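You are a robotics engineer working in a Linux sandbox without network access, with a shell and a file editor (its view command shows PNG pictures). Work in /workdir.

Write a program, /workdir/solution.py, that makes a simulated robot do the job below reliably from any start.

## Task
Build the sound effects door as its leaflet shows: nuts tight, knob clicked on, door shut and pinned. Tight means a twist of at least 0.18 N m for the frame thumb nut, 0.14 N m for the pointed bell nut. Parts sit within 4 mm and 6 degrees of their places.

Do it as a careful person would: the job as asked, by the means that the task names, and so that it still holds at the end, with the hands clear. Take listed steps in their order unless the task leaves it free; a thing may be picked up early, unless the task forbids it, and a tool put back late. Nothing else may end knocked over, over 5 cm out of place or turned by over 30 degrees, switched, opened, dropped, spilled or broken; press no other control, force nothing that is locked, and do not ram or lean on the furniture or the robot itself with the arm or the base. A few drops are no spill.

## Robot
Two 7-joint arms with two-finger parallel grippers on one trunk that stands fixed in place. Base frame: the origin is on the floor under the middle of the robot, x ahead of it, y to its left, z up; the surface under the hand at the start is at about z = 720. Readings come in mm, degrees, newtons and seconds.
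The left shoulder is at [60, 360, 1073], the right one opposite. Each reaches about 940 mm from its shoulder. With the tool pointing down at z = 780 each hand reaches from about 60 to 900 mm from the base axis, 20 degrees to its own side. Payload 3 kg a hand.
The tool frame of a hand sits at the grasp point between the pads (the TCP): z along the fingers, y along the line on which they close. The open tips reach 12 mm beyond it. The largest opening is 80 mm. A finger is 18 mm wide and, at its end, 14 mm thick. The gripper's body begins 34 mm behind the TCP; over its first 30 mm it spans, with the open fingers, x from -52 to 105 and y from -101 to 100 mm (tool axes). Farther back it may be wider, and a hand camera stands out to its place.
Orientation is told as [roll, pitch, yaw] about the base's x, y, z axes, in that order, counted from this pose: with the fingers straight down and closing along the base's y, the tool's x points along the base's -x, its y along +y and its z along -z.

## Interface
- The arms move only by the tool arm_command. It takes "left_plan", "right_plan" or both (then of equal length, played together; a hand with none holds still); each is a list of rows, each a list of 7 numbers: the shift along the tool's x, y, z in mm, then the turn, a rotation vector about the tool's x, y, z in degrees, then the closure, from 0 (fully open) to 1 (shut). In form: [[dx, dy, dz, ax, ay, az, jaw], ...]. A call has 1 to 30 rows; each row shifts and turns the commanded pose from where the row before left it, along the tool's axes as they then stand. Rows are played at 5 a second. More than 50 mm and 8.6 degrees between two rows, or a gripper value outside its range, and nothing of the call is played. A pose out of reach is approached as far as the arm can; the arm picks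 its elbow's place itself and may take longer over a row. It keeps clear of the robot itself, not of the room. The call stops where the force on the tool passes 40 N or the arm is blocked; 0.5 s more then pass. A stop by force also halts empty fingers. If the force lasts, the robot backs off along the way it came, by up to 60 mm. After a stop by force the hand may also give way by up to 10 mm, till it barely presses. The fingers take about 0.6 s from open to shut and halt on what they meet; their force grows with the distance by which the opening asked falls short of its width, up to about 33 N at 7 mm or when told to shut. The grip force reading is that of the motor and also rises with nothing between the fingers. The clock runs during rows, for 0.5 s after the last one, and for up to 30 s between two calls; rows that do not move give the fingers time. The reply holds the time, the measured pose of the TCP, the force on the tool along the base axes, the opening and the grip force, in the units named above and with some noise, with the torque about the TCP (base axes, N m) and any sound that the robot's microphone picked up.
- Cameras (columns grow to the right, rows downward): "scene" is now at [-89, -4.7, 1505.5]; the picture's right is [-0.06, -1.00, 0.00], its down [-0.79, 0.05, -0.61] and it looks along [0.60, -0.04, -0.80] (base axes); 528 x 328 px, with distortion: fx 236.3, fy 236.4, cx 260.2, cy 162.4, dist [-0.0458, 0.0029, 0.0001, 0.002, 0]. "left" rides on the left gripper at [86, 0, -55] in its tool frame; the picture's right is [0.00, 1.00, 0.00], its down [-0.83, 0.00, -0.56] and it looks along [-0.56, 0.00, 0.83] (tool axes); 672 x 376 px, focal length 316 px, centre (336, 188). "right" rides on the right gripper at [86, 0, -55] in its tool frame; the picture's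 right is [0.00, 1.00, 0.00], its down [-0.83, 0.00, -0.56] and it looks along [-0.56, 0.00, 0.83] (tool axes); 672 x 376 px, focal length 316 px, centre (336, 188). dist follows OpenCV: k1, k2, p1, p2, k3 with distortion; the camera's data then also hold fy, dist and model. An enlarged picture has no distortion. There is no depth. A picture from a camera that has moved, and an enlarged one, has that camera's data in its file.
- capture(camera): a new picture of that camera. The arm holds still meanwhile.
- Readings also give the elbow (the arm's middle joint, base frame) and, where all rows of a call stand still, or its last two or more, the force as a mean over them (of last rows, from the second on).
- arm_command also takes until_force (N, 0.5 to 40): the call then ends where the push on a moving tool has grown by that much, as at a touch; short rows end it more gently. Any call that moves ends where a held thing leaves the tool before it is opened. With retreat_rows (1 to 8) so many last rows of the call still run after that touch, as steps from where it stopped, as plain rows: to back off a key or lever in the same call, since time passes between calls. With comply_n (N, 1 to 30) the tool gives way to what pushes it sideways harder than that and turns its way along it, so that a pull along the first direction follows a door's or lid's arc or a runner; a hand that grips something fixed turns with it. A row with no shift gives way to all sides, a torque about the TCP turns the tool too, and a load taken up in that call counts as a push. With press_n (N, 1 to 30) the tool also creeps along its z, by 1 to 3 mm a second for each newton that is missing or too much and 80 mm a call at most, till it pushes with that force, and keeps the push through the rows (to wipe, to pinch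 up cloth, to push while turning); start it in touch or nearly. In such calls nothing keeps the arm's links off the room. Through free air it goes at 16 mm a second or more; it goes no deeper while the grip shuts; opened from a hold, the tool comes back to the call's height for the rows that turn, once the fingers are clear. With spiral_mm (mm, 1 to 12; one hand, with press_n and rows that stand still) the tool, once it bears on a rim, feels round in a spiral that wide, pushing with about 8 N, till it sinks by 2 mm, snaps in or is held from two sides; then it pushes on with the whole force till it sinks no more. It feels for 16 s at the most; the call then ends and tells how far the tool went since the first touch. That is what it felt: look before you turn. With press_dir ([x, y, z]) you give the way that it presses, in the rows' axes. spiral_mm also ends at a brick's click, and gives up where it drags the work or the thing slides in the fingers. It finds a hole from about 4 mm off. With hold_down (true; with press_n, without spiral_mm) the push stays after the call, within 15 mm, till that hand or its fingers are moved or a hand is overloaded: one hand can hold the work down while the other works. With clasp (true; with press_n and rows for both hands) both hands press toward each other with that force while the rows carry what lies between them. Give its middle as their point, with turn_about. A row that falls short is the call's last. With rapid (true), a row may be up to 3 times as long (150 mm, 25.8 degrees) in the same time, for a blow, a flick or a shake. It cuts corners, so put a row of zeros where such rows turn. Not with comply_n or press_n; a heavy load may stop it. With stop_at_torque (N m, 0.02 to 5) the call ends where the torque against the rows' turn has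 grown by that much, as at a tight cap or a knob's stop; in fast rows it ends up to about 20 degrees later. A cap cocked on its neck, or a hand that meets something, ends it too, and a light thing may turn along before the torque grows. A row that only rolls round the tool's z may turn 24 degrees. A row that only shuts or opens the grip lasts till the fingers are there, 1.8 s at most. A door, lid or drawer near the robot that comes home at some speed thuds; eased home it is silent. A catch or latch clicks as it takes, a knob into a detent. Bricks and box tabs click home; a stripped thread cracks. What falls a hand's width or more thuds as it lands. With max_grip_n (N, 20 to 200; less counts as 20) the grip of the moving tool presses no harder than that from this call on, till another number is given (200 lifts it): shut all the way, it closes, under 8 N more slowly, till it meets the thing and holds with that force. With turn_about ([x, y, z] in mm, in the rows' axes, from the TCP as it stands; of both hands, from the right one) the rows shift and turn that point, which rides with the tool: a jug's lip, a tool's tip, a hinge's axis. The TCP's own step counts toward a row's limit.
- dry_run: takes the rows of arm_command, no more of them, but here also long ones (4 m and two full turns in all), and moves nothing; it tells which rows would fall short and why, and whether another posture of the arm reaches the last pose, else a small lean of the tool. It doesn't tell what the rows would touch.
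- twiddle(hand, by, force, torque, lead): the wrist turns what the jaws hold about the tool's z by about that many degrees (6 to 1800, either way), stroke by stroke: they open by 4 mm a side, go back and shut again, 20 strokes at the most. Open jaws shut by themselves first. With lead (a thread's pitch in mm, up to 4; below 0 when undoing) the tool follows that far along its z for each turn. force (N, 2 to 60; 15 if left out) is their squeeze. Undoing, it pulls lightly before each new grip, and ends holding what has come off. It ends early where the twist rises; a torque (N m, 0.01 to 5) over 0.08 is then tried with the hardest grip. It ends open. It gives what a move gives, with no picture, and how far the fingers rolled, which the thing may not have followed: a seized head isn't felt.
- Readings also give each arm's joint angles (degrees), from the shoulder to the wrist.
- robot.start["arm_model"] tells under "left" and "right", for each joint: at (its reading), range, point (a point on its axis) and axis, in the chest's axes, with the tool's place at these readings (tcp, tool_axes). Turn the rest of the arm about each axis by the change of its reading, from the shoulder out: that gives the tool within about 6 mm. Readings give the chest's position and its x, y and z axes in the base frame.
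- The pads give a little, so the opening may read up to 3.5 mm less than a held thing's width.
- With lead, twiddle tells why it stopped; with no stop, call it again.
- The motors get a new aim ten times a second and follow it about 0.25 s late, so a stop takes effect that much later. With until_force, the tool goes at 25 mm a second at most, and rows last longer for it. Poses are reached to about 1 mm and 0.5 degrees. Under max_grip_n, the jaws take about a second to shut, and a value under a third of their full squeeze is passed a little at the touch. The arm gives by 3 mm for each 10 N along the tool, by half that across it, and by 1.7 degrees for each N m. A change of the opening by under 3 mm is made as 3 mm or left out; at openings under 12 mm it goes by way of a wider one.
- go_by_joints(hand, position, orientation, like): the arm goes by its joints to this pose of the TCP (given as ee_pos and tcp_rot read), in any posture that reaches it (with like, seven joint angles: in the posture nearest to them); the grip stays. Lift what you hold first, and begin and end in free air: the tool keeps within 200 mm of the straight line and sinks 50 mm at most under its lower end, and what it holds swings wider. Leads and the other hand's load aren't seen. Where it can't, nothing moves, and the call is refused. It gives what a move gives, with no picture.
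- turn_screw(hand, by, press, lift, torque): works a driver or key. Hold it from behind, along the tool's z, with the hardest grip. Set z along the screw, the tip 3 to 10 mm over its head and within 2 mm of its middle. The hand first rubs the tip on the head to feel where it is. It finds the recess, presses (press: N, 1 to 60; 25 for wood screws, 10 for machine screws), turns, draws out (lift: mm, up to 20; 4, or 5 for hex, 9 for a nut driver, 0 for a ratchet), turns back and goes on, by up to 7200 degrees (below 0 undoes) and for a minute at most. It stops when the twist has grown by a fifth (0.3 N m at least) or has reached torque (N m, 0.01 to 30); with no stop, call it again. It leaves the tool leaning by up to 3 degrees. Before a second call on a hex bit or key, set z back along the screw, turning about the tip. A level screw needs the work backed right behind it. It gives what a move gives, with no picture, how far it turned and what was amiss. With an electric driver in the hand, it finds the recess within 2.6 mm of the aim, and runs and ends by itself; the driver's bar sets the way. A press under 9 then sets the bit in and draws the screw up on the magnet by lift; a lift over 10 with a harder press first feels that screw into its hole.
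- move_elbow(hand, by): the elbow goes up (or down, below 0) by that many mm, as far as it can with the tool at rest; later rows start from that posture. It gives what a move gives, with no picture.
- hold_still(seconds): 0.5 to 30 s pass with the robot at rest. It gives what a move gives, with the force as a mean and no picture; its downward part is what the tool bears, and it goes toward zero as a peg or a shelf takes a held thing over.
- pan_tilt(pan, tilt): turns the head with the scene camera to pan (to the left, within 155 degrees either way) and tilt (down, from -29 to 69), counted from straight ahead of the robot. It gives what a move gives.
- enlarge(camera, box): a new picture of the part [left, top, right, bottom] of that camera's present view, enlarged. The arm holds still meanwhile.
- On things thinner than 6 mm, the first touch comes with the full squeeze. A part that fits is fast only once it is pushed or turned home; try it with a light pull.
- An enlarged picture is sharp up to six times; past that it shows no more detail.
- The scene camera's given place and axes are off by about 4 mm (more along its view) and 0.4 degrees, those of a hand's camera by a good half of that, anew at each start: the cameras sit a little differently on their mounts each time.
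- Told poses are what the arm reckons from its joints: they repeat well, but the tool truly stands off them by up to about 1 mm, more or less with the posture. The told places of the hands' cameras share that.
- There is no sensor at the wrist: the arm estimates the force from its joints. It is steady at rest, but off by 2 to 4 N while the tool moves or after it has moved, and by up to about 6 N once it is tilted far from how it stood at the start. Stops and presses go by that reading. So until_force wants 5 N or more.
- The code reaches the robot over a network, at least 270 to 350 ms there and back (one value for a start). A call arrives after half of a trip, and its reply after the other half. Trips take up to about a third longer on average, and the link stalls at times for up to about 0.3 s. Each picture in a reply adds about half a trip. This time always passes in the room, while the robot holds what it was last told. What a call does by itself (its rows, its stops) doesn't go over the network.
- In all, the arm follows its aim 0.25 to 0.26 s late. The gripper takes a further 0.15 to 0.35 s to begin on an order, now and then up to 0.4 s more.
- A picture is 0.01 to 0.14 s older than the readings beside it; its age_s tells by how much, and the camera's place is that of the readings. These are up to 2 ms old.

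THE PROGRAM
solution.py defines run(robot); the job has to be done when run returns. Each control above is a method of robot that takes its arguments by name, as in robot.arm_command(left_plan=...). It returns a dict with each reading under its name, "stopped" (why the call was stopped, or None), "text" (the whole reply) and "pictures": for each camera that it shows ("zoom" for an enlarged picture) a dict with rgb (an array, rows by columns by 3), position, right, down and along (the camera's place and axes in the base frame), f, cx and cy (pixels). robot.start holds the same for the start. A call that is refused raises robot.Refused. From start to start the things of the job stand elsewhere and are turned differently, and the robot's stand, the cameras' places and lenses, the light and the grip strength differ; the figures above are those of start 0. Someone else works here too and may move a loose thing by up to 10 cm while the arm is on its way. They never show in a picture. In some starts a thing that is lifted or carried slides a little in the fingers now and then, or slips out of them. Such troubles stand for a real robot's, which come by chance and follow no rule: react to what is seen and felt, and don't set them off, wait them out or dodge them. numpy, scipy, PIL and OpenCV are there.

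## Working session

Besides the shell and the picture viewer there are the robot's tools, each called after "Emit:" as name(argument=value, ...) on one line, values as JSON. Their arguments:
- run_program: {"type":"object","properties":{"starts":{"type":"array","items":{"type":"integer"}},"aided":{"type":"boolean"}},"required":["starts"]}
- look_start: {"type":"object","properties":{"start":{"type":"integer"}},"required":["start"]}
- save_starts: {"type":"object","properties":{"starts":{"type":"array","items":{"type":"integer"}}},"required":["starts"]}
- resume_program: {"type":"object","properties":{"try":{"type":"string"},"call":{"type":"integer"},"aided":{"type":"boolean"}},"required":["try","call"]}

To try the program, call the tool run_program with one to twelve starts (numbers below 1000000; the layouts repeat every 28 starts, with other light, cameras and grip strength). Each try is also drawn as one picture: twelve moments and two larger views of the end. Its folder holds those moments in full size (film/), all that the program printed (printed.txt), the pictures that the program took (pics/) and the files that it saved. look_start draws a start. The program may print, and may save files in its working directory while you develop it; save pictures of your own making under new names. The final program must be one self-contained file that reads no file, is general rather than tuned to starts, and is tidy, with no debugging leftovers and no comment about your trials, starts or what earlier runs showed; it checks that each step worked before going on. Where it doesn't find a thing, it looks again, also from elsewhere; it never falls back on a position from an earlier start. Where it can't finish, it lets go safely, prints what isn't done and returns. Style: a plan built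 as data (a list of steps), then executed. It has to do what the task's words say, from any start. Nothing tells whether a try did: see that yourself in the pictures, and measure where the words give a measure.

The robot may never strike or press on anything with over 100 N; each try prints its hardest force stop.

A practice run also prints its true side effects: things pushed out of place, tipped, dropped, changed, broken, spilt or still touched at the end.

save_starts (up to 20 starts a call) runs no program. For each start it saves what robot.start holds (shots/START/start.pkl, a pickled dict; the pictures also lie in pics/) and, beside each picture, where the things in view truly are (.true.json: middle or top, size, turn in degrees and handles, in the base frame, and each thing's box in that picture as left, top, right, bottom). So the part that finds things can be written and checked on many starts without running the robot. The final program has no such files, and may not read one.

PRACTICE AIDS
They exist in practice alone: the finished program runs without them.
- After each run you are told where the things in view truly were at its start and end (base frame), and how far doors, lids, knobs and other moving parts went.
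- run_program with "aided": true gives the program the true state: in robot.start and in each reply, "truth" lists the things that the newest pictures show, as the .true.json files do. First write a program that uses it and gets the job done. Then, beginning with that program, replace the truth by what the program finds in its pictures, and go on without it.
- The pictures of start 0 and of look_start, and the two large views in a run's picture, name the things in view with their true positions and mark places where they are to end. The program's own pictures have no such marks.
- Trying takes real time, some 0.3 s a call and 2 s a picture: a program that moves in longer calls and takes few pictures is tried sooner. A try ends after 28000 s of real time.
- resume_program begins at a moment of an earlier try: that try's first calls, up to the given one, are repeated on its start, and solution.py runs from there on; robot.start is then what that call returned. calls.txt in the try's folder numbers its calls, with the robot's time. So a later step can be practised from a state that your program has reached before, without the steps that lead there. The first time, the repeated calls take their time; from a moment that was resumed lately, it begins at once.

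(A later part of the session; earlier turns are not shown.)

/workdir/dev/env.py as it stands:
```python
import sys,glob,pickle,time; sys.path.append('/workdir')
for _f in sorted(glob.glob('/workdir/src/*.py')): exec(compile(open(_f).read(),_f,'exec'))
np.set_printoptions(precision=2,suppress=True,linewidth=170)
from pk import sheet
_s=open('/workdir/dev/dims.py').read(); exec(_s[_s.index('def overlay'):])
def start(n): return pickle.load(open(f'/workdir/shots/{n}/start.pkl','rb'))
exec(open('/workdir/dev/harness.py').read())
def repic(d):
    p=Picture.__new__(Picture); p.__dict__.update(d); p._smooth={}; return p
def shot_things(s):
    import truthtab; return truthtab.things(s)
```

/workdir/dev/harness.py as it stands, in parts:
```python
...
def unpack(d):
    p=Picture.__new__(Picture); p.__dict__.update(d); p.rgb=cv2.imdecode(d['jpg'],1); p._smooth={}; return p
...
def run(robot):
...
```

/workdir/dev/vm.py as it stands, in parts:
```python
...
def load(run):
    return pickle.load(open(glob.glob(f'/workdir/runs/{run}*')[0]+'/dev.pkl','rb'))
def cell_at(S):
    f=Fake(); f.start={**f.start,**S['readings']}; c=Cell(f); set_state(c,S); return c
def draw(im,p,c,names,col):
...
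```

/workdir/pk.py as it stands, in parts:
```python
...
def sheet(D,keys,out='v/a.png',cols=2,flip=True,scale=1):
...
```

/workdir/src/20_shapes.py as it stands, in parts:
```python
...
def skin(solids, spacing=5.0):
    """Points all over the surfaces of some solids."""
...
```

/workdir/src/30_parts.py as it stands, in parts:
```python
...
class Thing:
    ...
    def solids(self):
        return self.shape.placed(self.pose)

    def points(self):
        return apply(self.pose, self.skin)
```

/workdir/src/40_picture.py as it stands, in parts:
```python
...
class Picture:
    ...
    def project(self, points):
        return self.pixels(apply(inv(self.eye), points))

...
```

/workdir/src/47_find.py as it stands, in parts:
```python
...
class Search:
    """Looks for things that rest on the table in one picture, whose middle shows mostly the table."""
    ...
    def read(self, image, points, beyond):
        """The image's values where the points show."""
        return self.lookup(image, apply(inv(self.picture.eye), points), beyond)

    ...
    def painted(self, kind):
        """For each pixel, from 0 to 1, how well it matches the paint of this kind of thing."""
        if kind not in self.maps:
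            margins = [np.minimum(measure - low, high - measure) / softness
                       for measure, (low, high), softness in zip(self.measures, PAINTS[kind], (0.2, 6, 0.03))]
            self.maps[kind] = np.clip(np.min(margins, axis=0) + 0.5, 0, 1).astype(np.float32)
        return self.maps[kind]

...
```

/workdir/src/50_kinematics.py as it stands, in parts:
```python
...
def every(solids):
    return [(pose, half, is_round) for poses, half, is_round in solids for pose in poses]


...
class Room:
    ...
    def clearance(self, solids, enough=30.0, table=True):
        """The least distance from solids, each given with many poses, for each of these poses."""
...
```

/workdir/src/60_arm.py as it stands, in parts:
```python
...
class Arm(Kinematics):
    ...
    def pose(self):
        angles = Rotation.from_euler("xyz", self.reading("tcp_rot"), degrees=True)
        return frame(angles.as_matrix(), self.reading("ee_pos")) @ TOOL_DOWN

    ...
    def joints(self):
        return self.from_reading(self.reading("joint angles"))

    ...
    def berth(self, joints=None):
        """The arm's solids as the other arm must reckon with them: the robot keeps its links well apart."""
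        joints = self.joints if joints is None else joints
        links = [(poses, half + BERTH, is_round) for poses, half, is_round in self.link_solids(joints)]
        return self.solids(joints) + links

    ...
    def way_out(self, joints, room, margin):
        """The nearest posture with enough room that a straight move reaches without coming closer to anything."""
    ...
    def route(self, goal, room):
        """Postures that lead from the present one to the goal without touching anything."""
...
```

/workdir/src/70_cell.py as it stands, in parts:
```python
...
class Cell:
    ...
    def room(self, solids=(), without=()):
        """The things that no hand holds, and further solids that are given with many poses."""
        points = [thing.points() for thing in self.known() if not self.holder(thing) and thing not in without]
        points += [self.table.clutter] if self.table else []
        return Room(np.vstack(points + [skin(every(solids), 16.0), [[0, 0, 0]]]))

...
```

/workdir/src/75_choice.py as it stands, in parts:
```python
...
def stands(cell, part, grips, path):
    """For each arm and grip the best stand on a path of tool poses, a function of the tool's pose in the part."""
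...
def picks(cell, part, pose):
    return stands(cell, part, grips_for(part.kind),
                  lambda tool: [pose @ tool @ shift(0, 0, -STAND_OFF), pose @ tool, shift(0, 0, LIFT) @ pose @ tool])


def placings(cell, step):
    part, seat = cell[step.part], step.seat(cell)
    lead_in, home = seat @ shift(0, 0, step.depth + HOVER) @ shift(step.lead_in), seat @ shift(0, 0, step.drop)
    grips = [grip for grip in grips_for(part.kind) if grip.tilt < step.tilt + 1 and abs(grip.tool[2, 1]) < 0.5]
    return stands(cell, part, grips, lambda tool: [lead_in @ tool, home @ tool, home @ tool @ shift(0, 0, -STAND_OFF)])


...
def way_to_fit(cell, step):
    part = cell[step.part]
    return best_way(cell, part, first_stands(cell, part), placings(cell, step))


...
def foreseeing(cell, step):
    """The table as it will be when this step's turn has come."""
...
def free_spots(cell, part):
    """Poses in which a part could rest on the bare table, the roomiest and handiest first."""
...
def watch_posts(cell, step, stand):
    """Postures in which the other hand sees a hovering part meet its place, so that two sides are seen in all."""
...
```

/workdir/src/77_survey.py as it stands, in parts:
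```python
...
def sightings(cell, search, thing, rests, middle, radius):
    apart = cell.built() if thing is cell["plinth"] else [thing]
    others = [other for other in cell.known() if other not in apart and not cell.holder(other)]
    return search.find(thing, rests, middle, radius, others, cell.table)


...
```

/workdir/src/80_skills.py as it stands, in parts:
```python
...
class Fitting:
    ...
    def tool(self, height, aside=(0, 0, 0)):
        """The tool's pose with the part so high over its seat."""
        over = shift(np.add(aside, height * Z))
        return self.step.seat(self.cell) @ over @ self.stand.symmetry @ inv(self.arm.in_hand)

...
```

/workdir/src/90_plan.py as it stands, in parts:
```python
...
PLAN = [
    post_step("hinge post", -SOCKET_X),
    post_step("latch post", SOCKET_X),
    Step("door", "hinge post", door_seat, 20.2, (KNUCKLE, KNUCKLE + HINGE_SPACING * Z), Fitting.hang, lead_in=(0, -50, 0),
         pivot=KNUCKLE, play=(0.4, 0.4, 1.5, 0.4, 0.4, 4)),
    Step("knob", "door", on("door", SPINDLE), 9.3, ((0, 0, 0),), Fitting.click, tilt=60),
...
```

Emit:
run_program(starts=[0,1,2,3,4,5,6,7], aided=true)

```text
start 0: the program ran to its end; ended at 822 s after 357 calls; force stops 0; side effects: fx knob is still touched; picture: runs/025_start0/film.png
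truly, at the start (base frame, mm): door plinth middle [622.0, -24.0, 740.0], turned -140.0 degrees; hinge post middle [702.0, 124.0, 741.0], turned -131.0 degrees; latch post middle [361.0, -147.0, 745.0], turned -125.0 degrees; small door middle [510.0, -279.0, 806.0], turned -141.0 degrees; lintel middle [456.0, -131.0, 746.0], turned -43.0 degrees; bell dome middle [859.0, 123.0, 729.0], turned -77.0 degrees; locking pin middle [634.0, -214.0, 727.0], turned -21.0 degrees; china door knob middle [715.0, -123.0, 733.0], turned -101.0 degrees; frame thumb nut middle [606.0, 259.0, 727.0], turned -39.0 degrees; frame thumb nut middle [396.0, -3.0, 727.0], turned 85.0 degrees; pointed bell nut middle [586.0, 116.0, 731.0], turned -70.0 degrees; slotted door rest middle [518.0, -286.0, 732.0], turned -141.0 degrees; door leaflet middle [820.0, -279.0, 853.0], turned -129.0 degrees; pin block middle [753.0, -60.0, 735.0], turned -135.0 degrees; yellow jumper plug middle [927.0, 148.0, 727.0], turned -135.0 degrees; yellow jumper plug middle [952.0, 174.0, 727.0], turned -135.0 degrees
truly, at the end (base frame, mm): door plinth middle [622.0, -24.0, 740.0], turned -140.0 degrees; hinge post middle [682.0, 13.0, 842.0], turned -140.0 degrees; latch post middle [575.0, -70.0, 842.0], turned -140.0 degrees; small door middle [619.0, -23.0, 841.0], turned -140.0 degrees; lintel middle [456.0, -131.0, 746.0], turned -43.0 degrees; bell dome middle [859.0, 123.0, 729.0], turned -77.0 degrees; locking pin middle [634.0, -214.0, 727.0], turned -21.0 degrees; china door knob middle [335.0, -521.0, 1090.0], turned -12.0 degrees; frame thumb nut middle [606.0, 259.0, 727.0], turned -39.0 degrees; frame thumb nut middle [396.0, -3.0, 727.0], turned 85.0 degrees; pointed bell nut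 middle [586.0, 116.0, 731.0], turned -70.0 degrees
[260] knob: no hand can back the door
[290] knob: no hand can back the door
[321] knob: no hand can back the door
[353] knob: no hand can back the door
[353] Stopping: the knob is given up.
[357] Not done: knob, pin, lintel, first nut, second nut, dome, bell nut.

start 1: the program ran to its end; ended at 130 s after 90 calls; force stops 0; side effects: none; picture: runs/025_start1/film.png
truly, at the start (base frame, mm): door plinth middle [669.0, 280.0, 740.0], turned 48.0 degrees; hinge post middle [745.0, 464.0, 741.0], turned -131.0 degrees; latch post middle [462.0, 130.0, 745.0], turned -138.0 degrees; small door middle [569.0, 9.0, 806.0], turned -134.0 degrees; lintel middle [527.0, 159.0, 746.0], turned -45.0 degrees; bell dome middle [885.0, 297.0, 729.0], turned 46.0 degrees; locking pin middle [523.0, 273.0, 727.0], turned -70.0 degrees; china door knob middle [941.0, 389.0, 733.0], turned -36.0 degrees; frame thumb nut middle [579.0, 335.0, 727.0], turned -129.0 degrees; frame thumb nut middle [723.0, 181.0, 727.0], turned -19.0 degrees; pointed bell nut middle [356.0, 104.0, 731.0], turned -42.0 degrees; slotted door rest middle [578.0, 3.0, 732.0], turned -134.0 degrees
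truly, at the end (base frame, mm): door plinth middle [669.0, 280.0, 740.0], turned 48.0 degrees; hinge post middle [745.0, 464.0, 741.0], turned -131.0 degrees; latch post middle [462.0, 130.0, 745.0], turned -138.0 degrees; small door middle [569.0, 9.0, 806.0], turned -134.0 degrees; lintel middle [527.0, 159.0, 746.0], turned -45.0 degrees; bell dome middle [885.0, 297.0, 729.0], turned 46.0 degrees; locking pin middle [523.0, 273.0, 727.0], turned -70.0 degrees; frame thumb nut middle [579.0, 335.0, 727.0], turned -129.0 degrees; frame thumb nut middle [723.0, 181.0, 727.0], turned -19.0 degrees; pointed bell nut middle [356.0, 104.0, 731.0], turned -42.0 degrees
[60] knob: no way is found to bring the knob within reach
[70] knob: no way is found to bring the knob within reach
[80] knob: no way is found to bring the knob within reach
[90] knob: no way is found to bring the knob within reach
[90] Stopping: the knob is given up.
[90] Not done: hinge post, latch post, door, knob, pin, lintel, first nut, second nut, dome, bell nut.

start 2: the program ran to its end; ended at 138 s after 91 calls; force stops 0; side effects: none; picture: runs/025_start2/film.png
truly, at the start (base frame, mm): door plinth middle [676.0, 172.0, 740.0], turned -139.0 degrees; hinge post middle [818.0, 292.0, 741.0], turned -136.0 degrees; latch post middle [471.0, 48.0, 745.0], turned -141.0 degrees; small door middle [690.0, -22.0, 806.0], turned -120.0 degrees; lintel middle [520.0, 107.0, 746.0], turned -47.0 degrees; bell dome middle [660.0, 386.0, 729.0], turned 117.0 degrees; locking pin middle [749.0, 460.0, 727.0], turned 83.0 degrees; china door knob middle [861.0, 417.0, 733.0], turned -129.0 degrees; frame thumb nut middle [607.0, 272.0, 727.0], turned -147.0 degrees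; frame thumb nut middle [516.0, 188.0, 727.0], turned 16.0 degrees; pointed bell nut middle [413.0, 16.0, 731.0], turned -113.0 degrees; slotted door rest middle [700.0, -27.0, 732.0], turned -120.0 degrees; door leaflet middle [851.0, -121.0, 853.0], turned -129.0 degrees
truly, at the end (base frame, mm): door plinth middle [676.0, 172.0, 740.0], turned -139.0 degrees; hinge post middle [818.0, 292.0, 741.0], turned -136.0 degrees; latch post middle [471.0, 48.0, 745.0], turned -141.0 degrees; small door middle [690.0, -22.0, 806.0], turned -120.0 degrees; lintel middle [520.0, 107.0, 746.0], turned -47.0 degrees; bell dome middle [660.0, 386.0, 729.0], turned 117.0 degrees; frame thumb nut middle [607.0, 272.0, 727.0], turned -147.0 degrees; frame thumb nut middle [516.0, 188.0, 727.0], turned 16.0 degrees; pointed bell nut middle [413.0, 16.0, 731.0], turned -113.0 degrees
[61] knob: no way is found to bring the knob within reach
[71] knob: no way is found to bring the knob within reach
[81] knob: no way is found to bring the knob within reach
[91] knob: no way is found to bring the knob within reach
[91] Stopping: the knob is given up.
[91] Not done: hinge post, latch post, door, knob, pin, lintel, first nut, second nut, dome, bell nut.

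start 3: the program ran to its end; ended at 1364 s after 456 calls; force stops 0; side effects: none; picture: runs/025_start3/film.png
truly, at the start (base frame, mm): door plinth middle [608.0, 166.0, 740.0], turned -139.0 degrees; hinge post middle [772.0, 263.0, 741.0], turned -128.0 degrees; latch post middle [435.0, 28.0, 745.0], turned -139.0 degrees; small door middle [591.0, -83.0, 806.0], turned -131.0 degrees; lintel middle [493.0, 57.0, 746.0], turned -47.0 degrees; bell dome middle [857.0, 386.0, 729.0], turned 61.0 degrees; locking pin middle [723.0, 90.0, 727.0], turned -149.0 degrees; china door knob middle [452.0, 196.0, 733.0], turned 75.0 degrees; frame thumb nut middle [563.0, 293.0, 727.0], turned 149.0 degrees; frame thumb nut middle [760.0, 22.0, 727.0], turned 25.0 degrees; pointed bell nut middle [468.0, 258.0, 731.0], turned -147.0 degrees; slotted door rest middle [600.0, -89.0, 732.0], turned -131.0 degrees; door leaflet middle [857.0, -128.0, 853.0], turned -141.0 degrees
truly, at the end (base frame, mm): door plinth middle [608.0, 165.0, 740.0], turned -138.0 degrees; hinge post middle [667.0, 205.0, 842.0], turned -138.0 degrees; latch post middle [563.0, 118.0, 842.0], turned -139.0 degrees; small door middle [604.0, 167.0, 842.0], turned -139.0 degrees; lintel middle [620.0, 153.0, 951.0], turned 42.0 degrees; bell dome middle [619.0, 153.0, 957.0], turned 106.0 degrees; china door knob middle [576.0, 157.0, 821.0], turned -139.0 degrees; frame thumb nut middle [567.0, 107.0, 950.0], turned -116.0 degrees; frame thumb nut middle [671.0, 200.0, 950.0], turned 133.0 degrees; pointed bell nut middle [620.0, 153.0, 978.0], turned -138.0 degrees
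[59] pin: the pin is not where it was
[456] The door is built, shut and pinned.

start 4: the program ran to its end; ended at 495 s after 223 calls; force stops 0; side effects: fx leaf is still touched; picture: runs/025_start4/film.png
truly, at the start (base frame, mm): door plinth middle [672.0, 184.0, 740.0], turned -135.0 degrees; hinge post middle [769.0, 331.0, 741.0], turned -134.0 degrees; latch post middle [422.0, 57.0, 745.0], turned -140.0 degrees; small door middle [654.0, 3.0, 806.0], turned -149.0 degrees; lintel middle [461.0, 151.0, 746.0], turned -55.0 degrees; bell dome middle [768.0, 114.0, 729.0], turned -109.0 degrees; locking pin middle [910.0, 258.0, 727.0], turned -161.0 degrees; china door knob middle [658.0, 318.0, 733.0], turned 137.0 degrees; frame thumb nut middle [773.0, 398.0, 727.0], turned 159.0 degrees; frame thumb nut middle [610.0, 358.0, 727.0], turned -38.0 degrees; pointed bell nut middle [643.0, 432.0, 731.0], turned 158.0 degrees; slotted door rest middle [661.0, -6.0, 732.0], turned -149.0 degrees
truly, at the end (base frame, mm): door plinth middle [672.0, 184.0, 740.0], turned -135.0 degrees; hinge post middle [728.0, 227.0, 842.0], turned -135.0 degrees; latch post middle [629.0, 134.0, 842.0], turned -136.0 degrees; small door middle [309.0, 529.0, 1033.0], turned -180.0 degrees; lintel middle [461.0, 151.0, 746.0], turned -55.0 degrees; bell dome middle [541.0, -1.0, 729.0], turned -162.0 degrees; locking pin middle [643.0, -148.0, 727.0], turned -150.0 degrees; china door knob middle [658.0, 318.0, 733.0], turned 137.0 degrees; frame thumb nut middle [773.0, 398.0, 727.0], turned 159.0 degrees; frame thumb nut middle [610.0, 358.0, 727.0], turned -38.0 degrees; pointed bell nut middle [643.0, 432.0, 731.0], turned 158.0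 degrees
[183] door: the right arm finds no clear way
[196] door: the right arm finds no clear way
[209] door: the right arm finds no clear way
[222] door: the right arm finds no clear way
[222] Stopping: the door is given up.
[223] Not done: door, knob, pin, lintel, first nut, second nut, dome, bell nut.

start 5: the program ran to its end; ended at 558 s after 279 calls; force stops 0; side effects: fx leaf is still touched; picture: runs/025_start5/film.png
truly, at the start (base frame, mm): door plinth middle [621.0, 153.0, 740.0], turned -142.0 degrees; hinge post middle [731.0, 311.0, 741.0], turned -134.0 degrees; latch post middle [371.0, 22.0, 745.0], turned -128.0 degrees; small door middle [582.0, -65.0, 806.0], turned -136.0 degrees; lintel middle [460.0, 59.0, 746.0], turned 137.0 degrees; bell dome middle [818.0, 335.0, 729.0], turned 37.0 degrees; locking pin middle [739.0, 82.0, 727.0], turned 109.0 degrees; china door knob middle [389.0, 197.0, 733.0], turned 59.0 degrees; frame thumb nut middle [612.0, 309.0, 727.0], turned -79.0 degrees; frame thumb nut middle [500.0, 267.0, 727.0], turned -30.0 degrees; pointed bell nut middle [661.0, 44.0, 731.0], turned 126.0 degrees; slotted door rest middle [590.0, -72.0, 732.0], turned -136.0 degrees; door leaflet middle [866.0, -79.0, 853.0], turned -123.0 degrees
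truly, at the end (base frame, mm): door plinth middle [622.0, 153.0, 740.0], turned -142.0 degrees; hinge post middle [682.0, 189.0, 842.0], turned -142.0 degrees; latch post middle [573.0, 109.0, 842.0], turned -142.0 degrees; small door middle [327.0, 530.0, 1029.0], turned -180.0 degrees; lintel middle [460.0, 59.0, 746.0], turned 137.0 degrees; bell dome middle [818.0, 335.0, 729.0], turned 37.0 degrees; locking pin middle [720.0, 449.0, 727.0], turned 60.0 degrees; china door knob middle [389.0, 197.0, 733.0], turned 59.0 degrees; frame thumb nut middle [612.0, 309.0, 727.0], turned -79.0 degrees; frame thumb nut middle [500.0, 267.0, 727.0], turned -30.0 degrees; pointed bell nut middle [490.0, -76.0, 731.0], turned -144.0 degrees
[239] door: the right arm finds no clear way
[252] door: the right arm finds no clear way
[265] door: the right arm finds no clear way
[278] door: the right arm finds no clear way
[278] Stopping: the door is given up.
[279] Not done: door, knob, pin, lintel, first nut, second nut, dome, bell nut.

start 6: the program ran to its end; ended at 726 s after 356 calls; force stops 0; side effects: fx knob is still touched; picture: runs/025_start6/film.png
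truly, at the start (base frame, mm): door plinth middle [643.0, 84.0, 740.0], turned -124.0 degrees; hinge post middle [724.0, 227.0, 741.0], turned -135.0 degrees; latch post middle [410.0, -15.0, 745.0], turned -134.0 degrees; small door middle [555.0, -173.0, 806.0], turned -130.0 degrees; lintel middle [476.0, 5.0, 746.0], turned -44.0 degrees; bell dome middle [829.0, 247.0, 729.0], turned -42.0 degrees; locking pin middle [740.0, 332.0, 727.0], turned -102.0 degrees; china door knob middle [563.0, 192.0, 733.0], turned -33.0 degrees; frame thumb nut middle [524.0, 154.0, 727.0], turned -63.0 degrees; frame thumb nut middle [369.0, -103.0, 727.0], turned -72.0 degrees; pointed bell nut middle [429.0, 118.0, 731.0], turned 87.0 degrees; slotted door rest middle [564.0, -178.0, 732.0], turned -130.0 degrees; door leaflet middle [920.0, -115.0, 853.0], turned -123.0 degrees; pin block middle [788.0, 46.0, 735.0], turned -135.0 degrees
truly, at the end (base frame, mm): door plinth middle [643.0, 84.0, 740.0], turned -125.0 degrees; hinge post middle [690.0, 136.0, 842.0], turned -125.0 degrees; latch post middle [610.0, 28.0, 842.0], turned -125.0 degrees; small door middle [639.0, 84.0, 841.0], turned -125.0 degrees; lintel middle [476.0, 5.0, 746.0], turned -44.0 degrees; bell dome middle [829.0, 247.0, 729.0], turned -42.0 degrees; china door knob middle [328.0, -520.0, 1089.0], turned -37.0 degrees; frame thumb nut middle [524.0, 154.0, 727.0], turned -63.0 degrees; frame thumb nut middle [369.0, -103.0, 727.0], turned -72.0 degrees; pointed bell nut middle [429.0, 118.0, 731.0], turned 87.0 degrees
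[267] knob: no hand can back the door
[295] knob: no hand can back the door
[324] knob: no hand can back the door
[352] knob: no hand can back the door
[352] Stopping: the knob is given up.
[356] Not done: knob, pin, lintel, first nut, second nut, dome, bell nut.

start 7: the program ran to its end; ended at 235 s after 88 calls; force stops 0; side effects: none; picture: runs/025_start7/film.png
truly, at the start (base frame, mm): door plinth middle [610.0, 106.0, 740.0], turned -129.0 degrees; hinge post middle [712.0, 230.0, 741.0], turned -130.0 degrees; latch post middle [424.0, -43.0, 745.0], turned -139.0 degrees; small door middle [597.0, -156.0, 806.0], turned -118.0 degrees; lintel middle [481.0, -17.0, 746.0], turned -43.0 degrees; bell dome middle [837.0, 286.0, 729.0], turned -133.0 degrees; locking pin middle [719.0, -22.0, 727.0], turned -37.0 degrees; china door knob middle [527.0, 229.0, 733.0], turned 59.0 degrees; frame thumb nut middle [823.0, 102.0, 727.0], turned -120.0 degrees; frame thumb nut middle [443.0, 155.0, 727.0], turned -54.0 degrees; pointed bell nut middle [710.0, -91.0, 731.0], turned -38.0 degrees; slotted door rest middle [608.0, -160.0, 732.0], turned -118.0 degrees; pin block middle [788.0, 46.0, 735.0], turned -135.0 degrees; door leaflet middle [897.0, -136.0, 853.0], turned -130.0 degrees
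truly, at the end (base frame, mm): door plinth middle [610.0, 106.0, 740.0], turned -129.0 degrees; hinge post middle [712.0, 230.0, 741.0], turned -130.0 degrees; latch post middle [424.0, -43.0, 745.0], turned -139.0 degrees; small door middle [597.0, -156.0, 806.0], turned -118.0 degrees; lintel middle [481.0, -17.0, 746.0], turned -43.0 degrees; bell dome middle [837.0, 286.0, 729.0], turned -133.0 degrees; locking pin middle [719.0, -22.0, 727.0], turned -37.0 degrees; china door knob middle [527.0, 229.0, 733.0], turned 59.0 degrees; frame thumb nut middle [823.0, 102.0, 727.0], turned -120.0 degrees; frame thumb nut middle [443.0, 155.0, 727.0], turned -54.0 degrees; pointed bell nut middle [710.0, -91.0, 731.0], turned -38.0 degrees
[87] Stopping: the door is not found.
[88] Not done: hinge post, latch post, door, knob, pin, lintel, first nut, second nut, dome, bell nut.
```

```bash
cd /workdir && cut -c1-170 runs/025_start7/log.txt | head -50; grep -v " f[0-9]* scene" runs/025_start4/log.txt | cut -c1-170 | head -50
```

```text
  [12] f0 scene plinth 0.98/0.00 [610.6 108.3 740.7] [610.0, 106.0, 740.0] yaw -129.0 tilt 0
  [12] f1 scene door 0.79/0.00 [606.4 -153.3 805.7] [597.0, -156.0, 806.0] yaw -118.0 tilt 90
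  [12] f2 scene hinge post 0.93/0.63 [702.8 240.4 737.1] [712.0, 230.0, 741.0] yaw -130.0 tilt 90
  [12] f3 scene latch post 0.95/0.61 [418.2 -36.3 734.9] [424.0, -43.0, 745.0] yaw -139.0 tilt 90
  [12] f4 scene lintel 0.97/0.54 [477.8 -13.1 732.7] [481.0, -17.0, 746.0] yaw -43.0 tilt 0
  [12] f5 scene leaflet 0.76/0.00 [905.5 -146.3 847.6] [897.0, -136.0, 853.0] yaw -130.0 tilt 0
  [12] f6 scene pin block 0.99/0.00 [783.5 50.7 734.9] [788.0, 46.0, 735.0] yaw -135.0 tilt 0
  [12] f7 scene first nut 0.94/0.89 [438.6 158.9 727.6] [823.0, 102.0, 727.0] yaw -120.0 tilt 0 [443.0, 155.0, 727.0] yaw -54.0 tilt 0
  [12] f8 scene second nut 0.89/0.37 [817.5 107.1 727.7] [823.0, 102.0, 727.0] yaw -120.0 tilt 0 [443.0, 155.0, 727.0] yaw -54.0 tilt 0
  [12] f9 scene bell nut 1.00/0.49 [706.5 -86.7 731.4] [710.0, -91.0, 731.0] yaw -38.0 tilt 0
  [12] f10 scene pin 0.97/0.55 [711.7 -22.0 726.6] [719.0, -22.0, 727.0] yaw -37.0 tilt 90
  [12] f11 scene knob 0.90/0.75 [521.9 233.1 737.5] [527.0, 229.0, 733.0] yaw 59.0 tilt 0
  [12] f12 scene dome 0.93/0.44 [830.1 290.4 729.4] [837.0, 286.0, 729.0] yaw -133.0 tilt 0
  [14] f13 left plinth 0.86/0.00 [609.2 105.0 738.5] [610.0, 106.0, 740.0] yaw -129.0 tilt 0
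  [29] f14 right door 0.00/0.00 False [597.0, -156.0, 806.0] yaw -118.0 tilt 90
  [40] f15 scene door 0.57/0.51 [592.6 -151.9 805.6] [597.0, -156.0, 806.0] yaw -118.0 tilt 90
  [42] f16 right door 0.00/0.00 False [597.0, -156.0, 806.0] yaw -118.0 tilt 90
  [44] f17 right door 0.00/0.00 False [597.0, -156.0, 806.0] yaw -118.0 tilt 90
  [46] f18 right door 0.00/0.00 False [597.0, -156.0, 806.0] yaw -118.0 tilt 90
  [46] f19 scene door 0.55/0.52 [592.6 -151.7 805.7] [597.0, -156.0, 806.0] yaw -118.0 tilt 90
  [57] f20 scene door 0.00/0.00 False [597.0, -156.0, 806.0] yaw -118.0 tilt 90
  [67] f21 scene door 0.60/0.00 [618.0 -153.5 806.1] [597.0, -156.0, 806.0] yaw -118.0 tilt 90
  [69] f22 right door 0.00/0.00 False [597.0, -156.0, 806.0] yaw -118.0 tilt 90
  [71] f23 right door 0.00/0.00 False [597.0, -156.0, 806.0] yaw -118.0 tilt 90
  [74] f24 left door 0.00/0.00 False [597.0, -156.0, 806.0] yaw -118.0 tilt 90
  [76] f25 left door 0.18/0.18 [783.5 -68.3 805.9] [597.0, -156.0, 806.0] yaw -118.0 tilt 90
  [79] f26 right door 0.00/0.00 False [597.0, -156.0, 806.0] yaw -118.0 tilt 90
  [81] f27 right door 0.00/0.00 False [597.0, -156.0, 806.0] yaw -118.0 tilt 90
  [85] f28 left door 0.39/0.31 [1385.7 196.2 805.3] [597.0, -156.0, 806.0] yaw -118.0 tilt 90
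  [87] f29 left door 0.27/0.22 [1128.3 406.9 805.7] [597.0, -156.0, 806.0] yaw -118.0 tilt 90
[87] Stopping: the door is not found.
[88] Not done: hinge post, latch post, door, knob, pin, lintel, first nut, second nut, dome, bell nut.
== end call 88 t=235 cpu=85
  [14] f13 left plinth 0.98/0.00 [671.2 184.4 740.3] [672.0, 184.0, 740.0] yaw -135.0 tilt 0
lenses [0.1 0.5 -0.4 -0.1 -0.1 -0.1] [2.2 -0.4 1.8 0.2 -0.4 0.2] [-5.4 -3.8 -6.6 -0.0 0.5 -0.3] clutter 2282
  fetch pin l90 1.8
  [46] m0 l2 pin 0.67 [0.0 -1.7 0.0 -3.0 0.0 0.0] 
  [52] m1 l2 pin* 0.83 [-1.4 -0.1 -1.8 -3.1 2.0 2.2] 
  [55] m2 l2 pin* 0.90 
  [57] arm_command left F=[-0.3, 0.0, 4.3] z=737.0 w=40.9 stopped=stopped in row 7 (left hand): the force on the tool changed by as much as was asked; the commanded pose 
  [61] m3 l2 pin 0.78 [0.0 4.5 0.5 -0.6 0.6 90.0] 
  fetch dome l0 0.7
  [66] m4 l2 dome 0.92 
  [72] m5 l2 dome* 0.93 
  [75] m6 l2 dome* 0.96 
  [77] arm_command left F=[1.0, 0.4, 1.4] z=734.1 w=48.3 stopped=stopped in row 8 (left hand): the force on the tool changed by as much as was asked; the commanded pose n
  [81] m7 l2 dome 0.86 
== fit hinge post call 81 t=183 cpu=44
  fetch hinge post l90@151 0.7
  [84] m8 l1 hinge post 0.92 
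  [89] m9 l1 hinge post* 0.90 
  [95] m10 l2 hinge post* 0.87 
  [104] m11 l5 hinge post* 0.95 [0.2 0.1 -0.4 1.2 -0.5 -0.1] 
  [106] arm_command left F=[-2.7, 2.7, 8.9] z=910.8 w=28.0 stopped=
  height 0.3
  [111] m12 l3 hinge post 0.75 [-0.0 -1.3 -0.2 0.1 0.3 -0.4] | plinth 0.98 [-0.0 -1.7 -0.1 0.0 0.1 -0.2] 
  seat error [-0.1 0.1 -0.1 0.0 0.3 -0.2] [728.0, 227.0, 842.0] yaw -135.0 tilt 0
== fit latch post call 113 t=260 cpu=48
  fetch latch post r75@152 0.6
  [117] m13 r1 latch post 0.79 [1.8 0.4 0.5 -0.0 0.1 -0.0] 
  [122] m14 r1 latch post* 0.56 [-1.1 1.2 -0.7 0.8 0.4 1.4] 
  [127] m15 r2 latch post* 0.76 [0.4 0.8 -0.1 -0.1 0.4 -1.3] | plinth 0.95 [3.0 3.6 -0.7 0.0 -0.1 0.2] 
  [134] m16 r5 latch post* 0.86 
  [136] arm_command right F=[-3.0, -3.5, 4.0] z=911.5 w=36.8 stopped=
  height 0.2
  [142] m17 r4 latch post 0.95 [-0.4 1.8 -2.4 0.3 0.2 -0.3] | plinth 0.98 [-0.4 1.6 -2.4 0.0 -0.1 0.2] 
  seat error [0.1 -0.0 -0.2 0.3 0.3 -0.5] [629.0, 134.0, 842.0] yaw -136.0 tilt 0
== fit door call 144 t=336 cpu=54
  fetch door l15@149 0.2
  [151] m18 l1 door 0.84 [1.5 -0.5 -0.0 0.1 0.1 0.4] 
  [156] m19 l1 door* 0.70 [-1.4 0.1 -1.0 -0.0 -0.6 0.2] 
[157] door: the right arm finds no clear way
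== recover 157 call 157 t=375 cpu=58
  [169] m20 s1 plinth 0.95 [-2.4 -1.8 2.6 0.1 -0.0 -0.0] 
  fetch door l15@149 0.1
[170] door: the right arm finds no clear way
== recover 170 call 170 t=398 cpu=62
  [182] m21 s1 plinth 0.95 
  fetch door l15@149 0.1
[183] door: the right arm finds no clear way
== recover 183 call 183 t=421 cpu=66
  [195] m22 s1 plinth 0.95 
  fetch door l15@149 0.1
```

```bash
cd /workdir && cat > dev/vf.py <<'E'
# python3 dev/vf.py RUN f1 f2 ... : pictures of searches with best candidates
exec(open('/workdir/dev/vm.py').read().split("if __name__")[0])
def refind(D,i):
    f=D['finds'][i]; c=cell_at(f['state']); p=unpack(f['pic']); p.lens=f['lens']; p.eye=p.stance@p.lens; S=Search(p)
    return c,S,f,sightings(c,S,c[f['thing']],f['rests'],f['middle'],f['radius'])
if __name__=='__main__':
    D=load(sys.argv[1]); I={}
    for i in map(int,sys.argv[2:]):
        c,S,f,r=refind(D,i); p=S.picture; im=p.rgb.copy(); t=c[f['thing']]; print(i,[(round(s,2),P is not None and P[:3,3].round()) for s,P,_ in r[:3]])
        t.pose=r[0][1]; draw(im,p,c,[t.name],(0,255,0)); pm=np.uint8(np.dstack([S.painted(t.kind),S.painted('table')*.5,S.painted(t.kind)])*255)
        if p.camera=='scene':
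            u,v=np.clip(p.project(t.pose[:3,3] if t.pose is not None else f['middle']).astype(int),(336,188),(1164,712)); im,pm=(a[v-188:v+188,u-336:u+336] for a in(im,pm))
        I[f'f{i} {t.name}']=dict(rgb=np.ascontiguousarray(im)); I[f'f{i} paint']=dict(rgb=np.ascontiguousarray(pm))
    sheet(I,list(I),'v/a.png',2,True,.8)
E
python3 dev/vf.py 025_start7 14 15 16
```

```text
14 [(np.float64(0.5), array([ 620., -160.,  727.])), (np.float64(0.39), array([ 615., -168.,  728.])), (0.0, False)]
15 [(0.0, False)]
16 [(0.0, False)]
```

View /workdir/v/a.png

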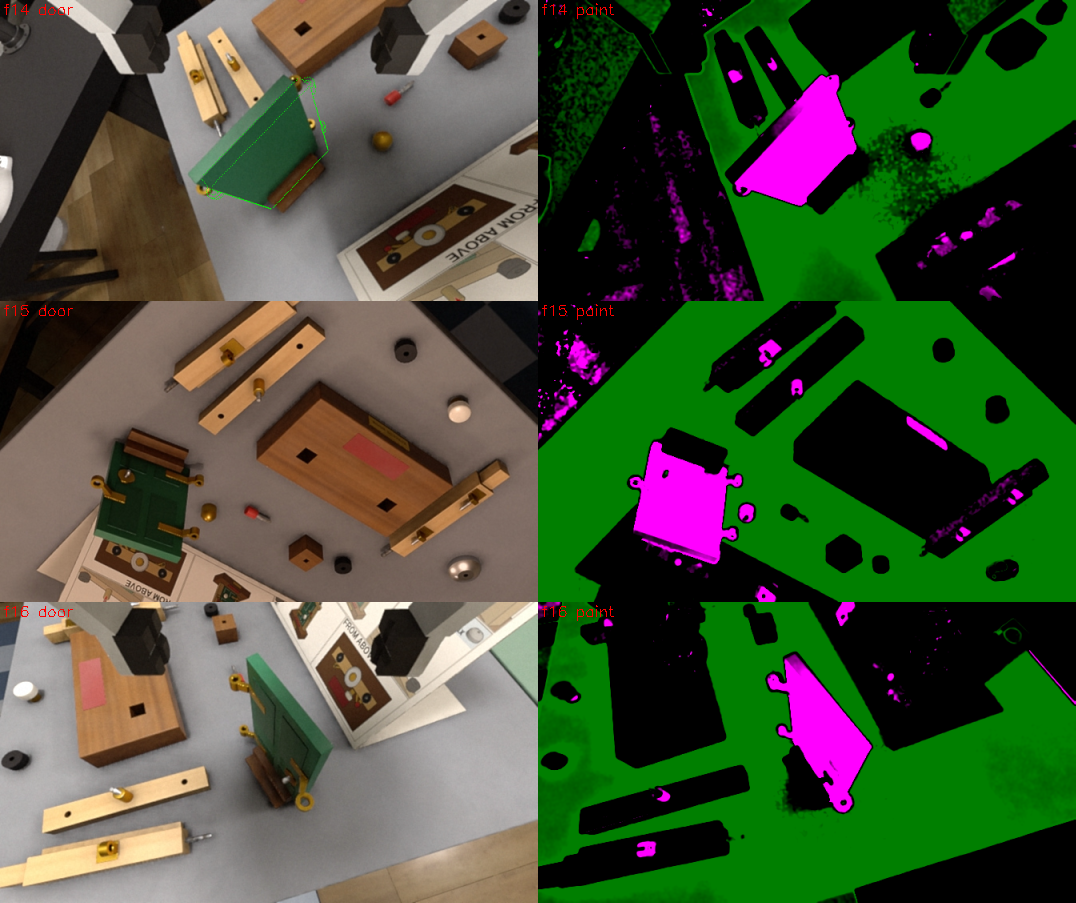

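```bash
cd /workdir && cat > dev/r1.py <<'E'
exec(open('/workdir/dev/vm.py').read().split("if __name__")[0])
def plot(c,extra=(),out='v/a.png'):
    import matplotlib; matplotlib.use('Agg'); import matplotlib.pyplot as plt
    f,ax=plt.subplots(1,3,figsize=(15,5.5))
    sets=[(c.room().points[:-1],'k')]+[(skin(every(a.solids(j)),14),col) for a,j,col in extra]
    for P,col in sets:
        for A,(i,j,si) in zip(ax,((1,0,-1),(0,2,1),(1,2,-1))): A.plot(si*P[:,i],P[:,j],',' if col=='k' else '.',color=col,ms=1); A.set_aspect('equal')
    f.tight_layout(); f.savefig(out,dpi=80)
E
cat > dev/r2.py <<'E'
exec(open('/workdir/dev/r1.py').read())
for run,lab in(('025_start4','recover 157'),('025_start5',None)):
    D=load(run); lab=lab or [k for k in D['states'] if k.startswith('recover')][-1]
    c=cell_at(D['states'][lab]); st=PLAN[2]; L,R=c.arms
    w=way_to_fit(c,st); s=w.stands[-1]; posts=watch_posts(c,st,s); room=c.room(L.berth())
    print(run,lab,[R.tool(p)[:3,3].round() for p in posts],[p.round() for p in posts],R.joints.round())
    for j in [R.joints]+posts: print(room.clearance(R.solids(j),60),R.way_out(j,room,36)[1])
    try: R.route(posts[-1],room); print('ok')
    except Trouble as e: print(e); plot(c,[(L,L.joints,'b'),(R,R.joints,'g'),(R,posts[-1],'r')])
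E
python3 dev/r2.py
```

```text
025_start4 recover 157 [array([494., 225., 914.]), array([520., 336., 901.])] [array([  72.,   49.,   -5.,  -96., -111.,   97.,  -32.]), array([  75.,   68.,  -15.,  -56.,  -78.,  115., -142.])] [ -22.  -45.   -7. -154.   -6.  109.  -25.]
[60.] 36.0
[43.85] 36.0
[44.84] 36.0
the right arm finds no clear wayTraceback (most recent call last):
  File "/workdir/dev/r2.py", line 8, in <module>
    try: R.route(posts[-1],room); print('ok')
         ~~~~~~~^^^^^^^^^^^^^^^^
  File "/workdir/src/60_arm.py", line 147, in route
    raise Trouble(f"the {self.side} arm finds no clear way")
Trouble: the right arm finds no clear way

During handling of the above exception, another exception occurred:

Traceback (most recent call last):
  File "/workdir/dev/r2.py", line 9, in <module>
    except Trouble as e: print(e); plot(c,[(L,L.joints,'b'),(R,R.joints,'g'),(R,posts[-1],'r')])
                                   ~~~~^^^^^^^^^^^^^^^^^^^^^^^^^^^^^^^^^^^^^^^^^^^^^^^^^^^^^^^^^
  File "<string>", line 3, in plot
ModuleNotFoundError: No module named 'matplotlib'
```

View /workdir/v/a.png

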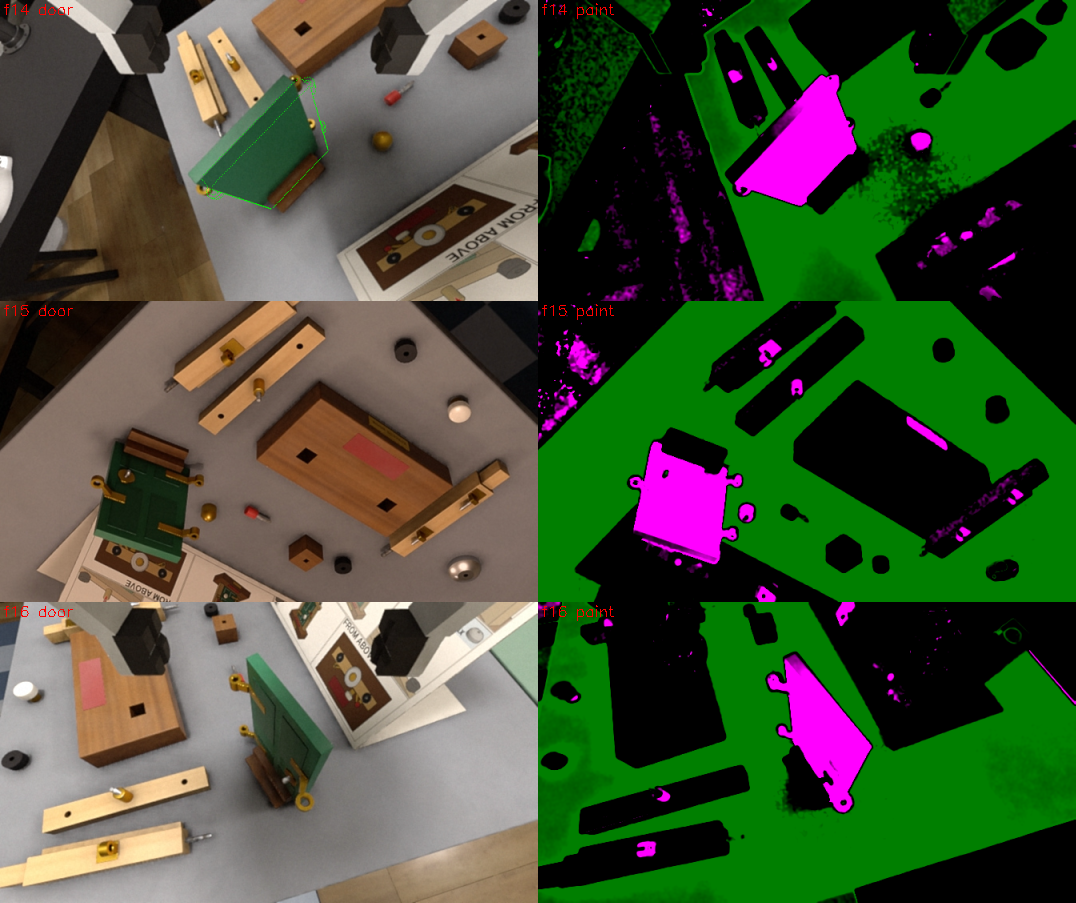

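```bash
cd /workdir && cat > dev/r1.py <<'E'
exec(open('/workdir/dev/vm.py').read().split("if __name__")[0])
def plot(c,extra=(),out='v/a.png',marks=()):
    sets=[(c.room().points[:-1],(0,0,0))]+[(skin(every(a.solids(j)),14),col) for a,j,col in extra]+list(marks)
    im=np.full((520,1200,3),255,np.uint8); k=.42
    if c.table and hasattr(c.table,'margins'): sets.append((c.table.grid[np.abs(c.table.margins-60)<3],(0,200,200)))
    for P,col in sets:
        for u,v in((330-k*P[:,1],510-k*P[:,0]),(700+k*P[:,0],510-k*(P[:,2]-600))):
            ok=(u>0)&(u<1199)&(v>0)&(v<519); im[v[ok].astype(int),u[ok].astype(int)]=col
    cv2.imwrite(out,im)
B,G,Rd=(255,0,0),(0,160,0),(0,0,255)
E
cat > dev/r2.py <<'E'
exec(open('/workdir/dev/r1.py').read())
for run in('025_start1','025_start2'):
    D=load(run); lab=[k for k in D['states'] if k.startswith('recover')][-1]
    c=cell_at(D['states'][lab]); st=PLAN[3]; L,R=c.arms; k=c['knob']
    print(run,[(s.arm.side,s.grip.tilt,round(s.cost,1)) for s in picks(c,k,k.pose)],len(free_spots(c,k)))
    with foreseeing(c,st): print([(s.arm.side,round(s.grip.tilt),round(s.cost,1)) for s in placings(c,st)])
    plot(c,[(L,L.joints,B),(R,R.joints,G)],f'v/{run[-1]}.png',[(k.points(),Rd),(c.table.clutter,(255,0,255))])
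    c.table.clutter=c.table.clutter[:0];print('no clutter',[(s.arm.side,s.grip.tilt,round(s.cost,1)) for s in picks(c,k,k.pose)])
cv2.imwrite('v/a.png',np.hstack([cv2.imread(f'v/{i}.png')[:,:680] for i in(1,2)]))
E
python3 dev/r2.py
```

```text
025_start1 [] 35
[('left', 55, np.float64(0.7))]
no clutter []
025_start2 [] 26
[('left', 45, np.float64(0.5)), ('left', 35, np.float64(0.5)), ('left', 55, np.float64(0.5)), ('left', 20, np.float64(0.6)), ('left', 35, np.float64(0.5)), ('left', 45, np.float64(1.0)), ('left', 20, np.float64(0.5)), ('left', 0, np.float64(0.5)), ('left', 0, np.float64(0.5)), ('right', 55, np.float64(3.7)), ('right', 35, np.float64(3.3)), ('right', 45, np.float64(2.9)), ('right', 35, np.float64(0.5))]
no clutter []
```

```bash
cd /workdir && head -22 runs/025_start1/log.txt | cut -c1-150; head -22 runs/025_start2/log.txt | cut -c1-150 | grep -v "0\.9[0-9]/\|1\.00/"
```

```text
  [12] f0 scene plinth 1.00/0.00 [672.4 275.7 741.0] [669.0, 280.0, 740.0] yaw 48.0 tilt 0
  [12] f1 scene door 0.87/0.00 [582.6 4.6 805.8] [569.0, 9.0, 806.0] yaw -134.0 tilt 90
  [12] f2 scene hinge post 0.96/0.69 [743.1 469.7 737.2] [745.0, 464.0, 741.0] yaw -131.0 tilt 90
  [12] f3 scene latch post 0.96/0.68 [462.0 133.3 735.0] [462.0, 130.0, 745.0] yaw -138.0 tilt 90
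  [12] f4 scene lintel 0.99/0.00 [530.1 160.2 732.8] [527.0, 159.0, 746.0] yaw -45.0 tilt 0
  [12] f5 scene leaflet 0.64/0.49 [923.1 17.0 846.5] 
  [12] f6 scene pin block 0.99/0.00 [826.2 223.6 734.9] 
  [12] f7 scene first nut 0.99/0.98 [581.3 336.2 727.6] [579.0, 335.0, 727.0] yaw -129.0 tilt 0 [723.0, 181.0, 727.0] yaw -19.0 tilt 0
  [12] f8 scene second nut 0.98/0.35 [725.1 182.0 727.6] [579.0, 335.0, 727.0] yaw -129.0 tilt 0 [723.0, 181.0, 727.0] yaw -19.0 tilt 0
  [12] f9 scene bell nut 1.00/0.68 [359.0 104.1 731.4] [356.0, 104.0, 731.0] yaw -42.0 tilt 0
  [12] f10 scene pin 0.94/0.49 [520.6 272.3 726.6] [523.0, 273.0, 727.0] yaw -70.0 tilt 90
  [12] f11 scene knob 1.00/0.54 [943.6 390.2 737.4] [941.0, 389.0, 733.0] yaw -36.0 tilt 0
  [12] f12 scene dome 0.87/0.20 [886.5 297.9 729.5] [885.0, 297.0, 729.0] yaw 46.0 tilt 0
  [14] f13 left plinth 0.93/0.00 [668.6 278.9 740.6] [669.0, 280.0, 740.0] yaw 48.0 tilt 0
lenses [0.5 0.3 -1.3 -0.2 -0.1 -0.1] [2.1 -0.1 -2.2 0.3 0.2 0.0] [-4.9 -0.8 5.5 0.0 0.0 0.1] clutter 2217
[40] knob: no way is found to bring the knob within reach
== recover 40 call 40 t=86 cpu=37
  [50] m0 s1 plinth 1.00 
[50] knob: no way is found to bring the knob within reach
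== recover 50 call 50 t=97 cpu=38
  [60] m1 s1 plinth 0.99 
[60] knob: no way is found to bring the knob within reach
  [12] f0 scene plinth 0.88/0.61 [673.3 166.3 740.3] [676.0, 172.0, 740.0] yaw -139.0 tilt 0
  [12] f1 scene door 0.86/0.00 [700.2 -25.7 805.6] [690.0, -22.0, 806.0] yaw -120.0 tilt 90
  [12] f5 scene leaflet 0.64/0.47 [866.6 -139.2 848.1] [851.0, -121.0, 853.0] yaw -129.0 tilt 0
  [12] f11 scene knob 0.87/0.69 [875.4 49.7 737.6] [861.0, 417.0, 733.0] yaw -129.0 tilt 0
lenses [1.1 -0.7 1.6 0.3 -0.0 0.1] [-2.0 -0.5 0.1 -0.0 0.1 -0.0] [-3.9 -4.3 -4.5 -0.1 -0.0 0.1] clutter 2203
[41] knob: no way is found to bring the knob within reach
== recover 41 call 41 t=90 cpu=34
  [51] m0 s1 plinth 1.00 
[51] knob: no way is found to bring the knob within reach
== recover 51 call 51 t=101 cpu=36
  [61] m1 s1 plinth 1.00 
[61] knob: no way is found to bring the knob within reach
```

View /workdir/v/a.png

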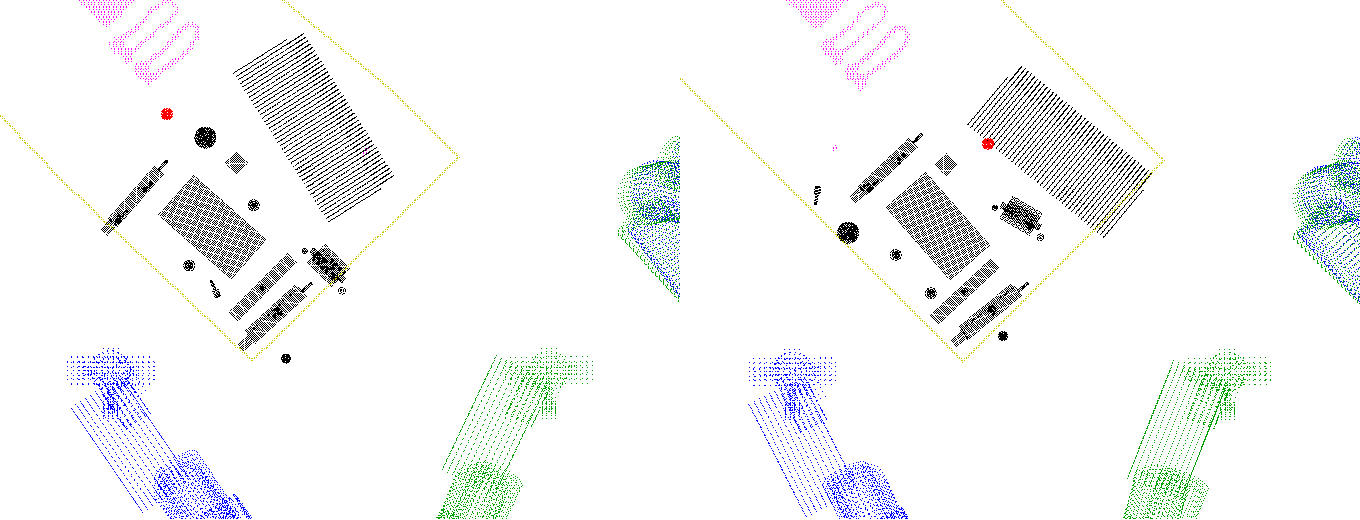

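```bash
cd /workdir && cat > dev/r2.py <<'E'
exec(open('/workdir/dev/vf.py').read().split("if __name__")[0])
D=load('025_start2'); c,S,f,r=refind(D,11); p=S.picture; im=p.rgb.copy(); c['knob'].pose=r[0][1]
print([(round(s,2),P is not None and P[:3,3].round()) for s,P,_ in r])
draw(im,p,c,['knob','leaflet'],(0,255,0))
pm=np.uint8(np.dstack([S.painted('knob'),S.painted('table')*.5,S.painted('knob')])*255)
cv2.imwrite('v/a.png',np.vstack([a[130:560,200:1350,::-1] for a in(im,pm)]))
E
python3 dev/r2.py
```

```text
Traceback (most recent call last):
  File "/workdir/dev/r2.py", line 1, in <module>
    exec(open('/workdir/dev/vf.py').read().split("if __name__")[0])
    ~~~~^^^^^^^^^^^^^^^^^^^^^^^^^^^^^^^^^^^^^^^^^^^^^^^^^^^^^^^^^^^
  File "<string>", line 2
    exec(open('/workdir/dev/vm.py').read().split("
                                                 ^
SyntaxError: unterminated string literal (detected at line 2)
```

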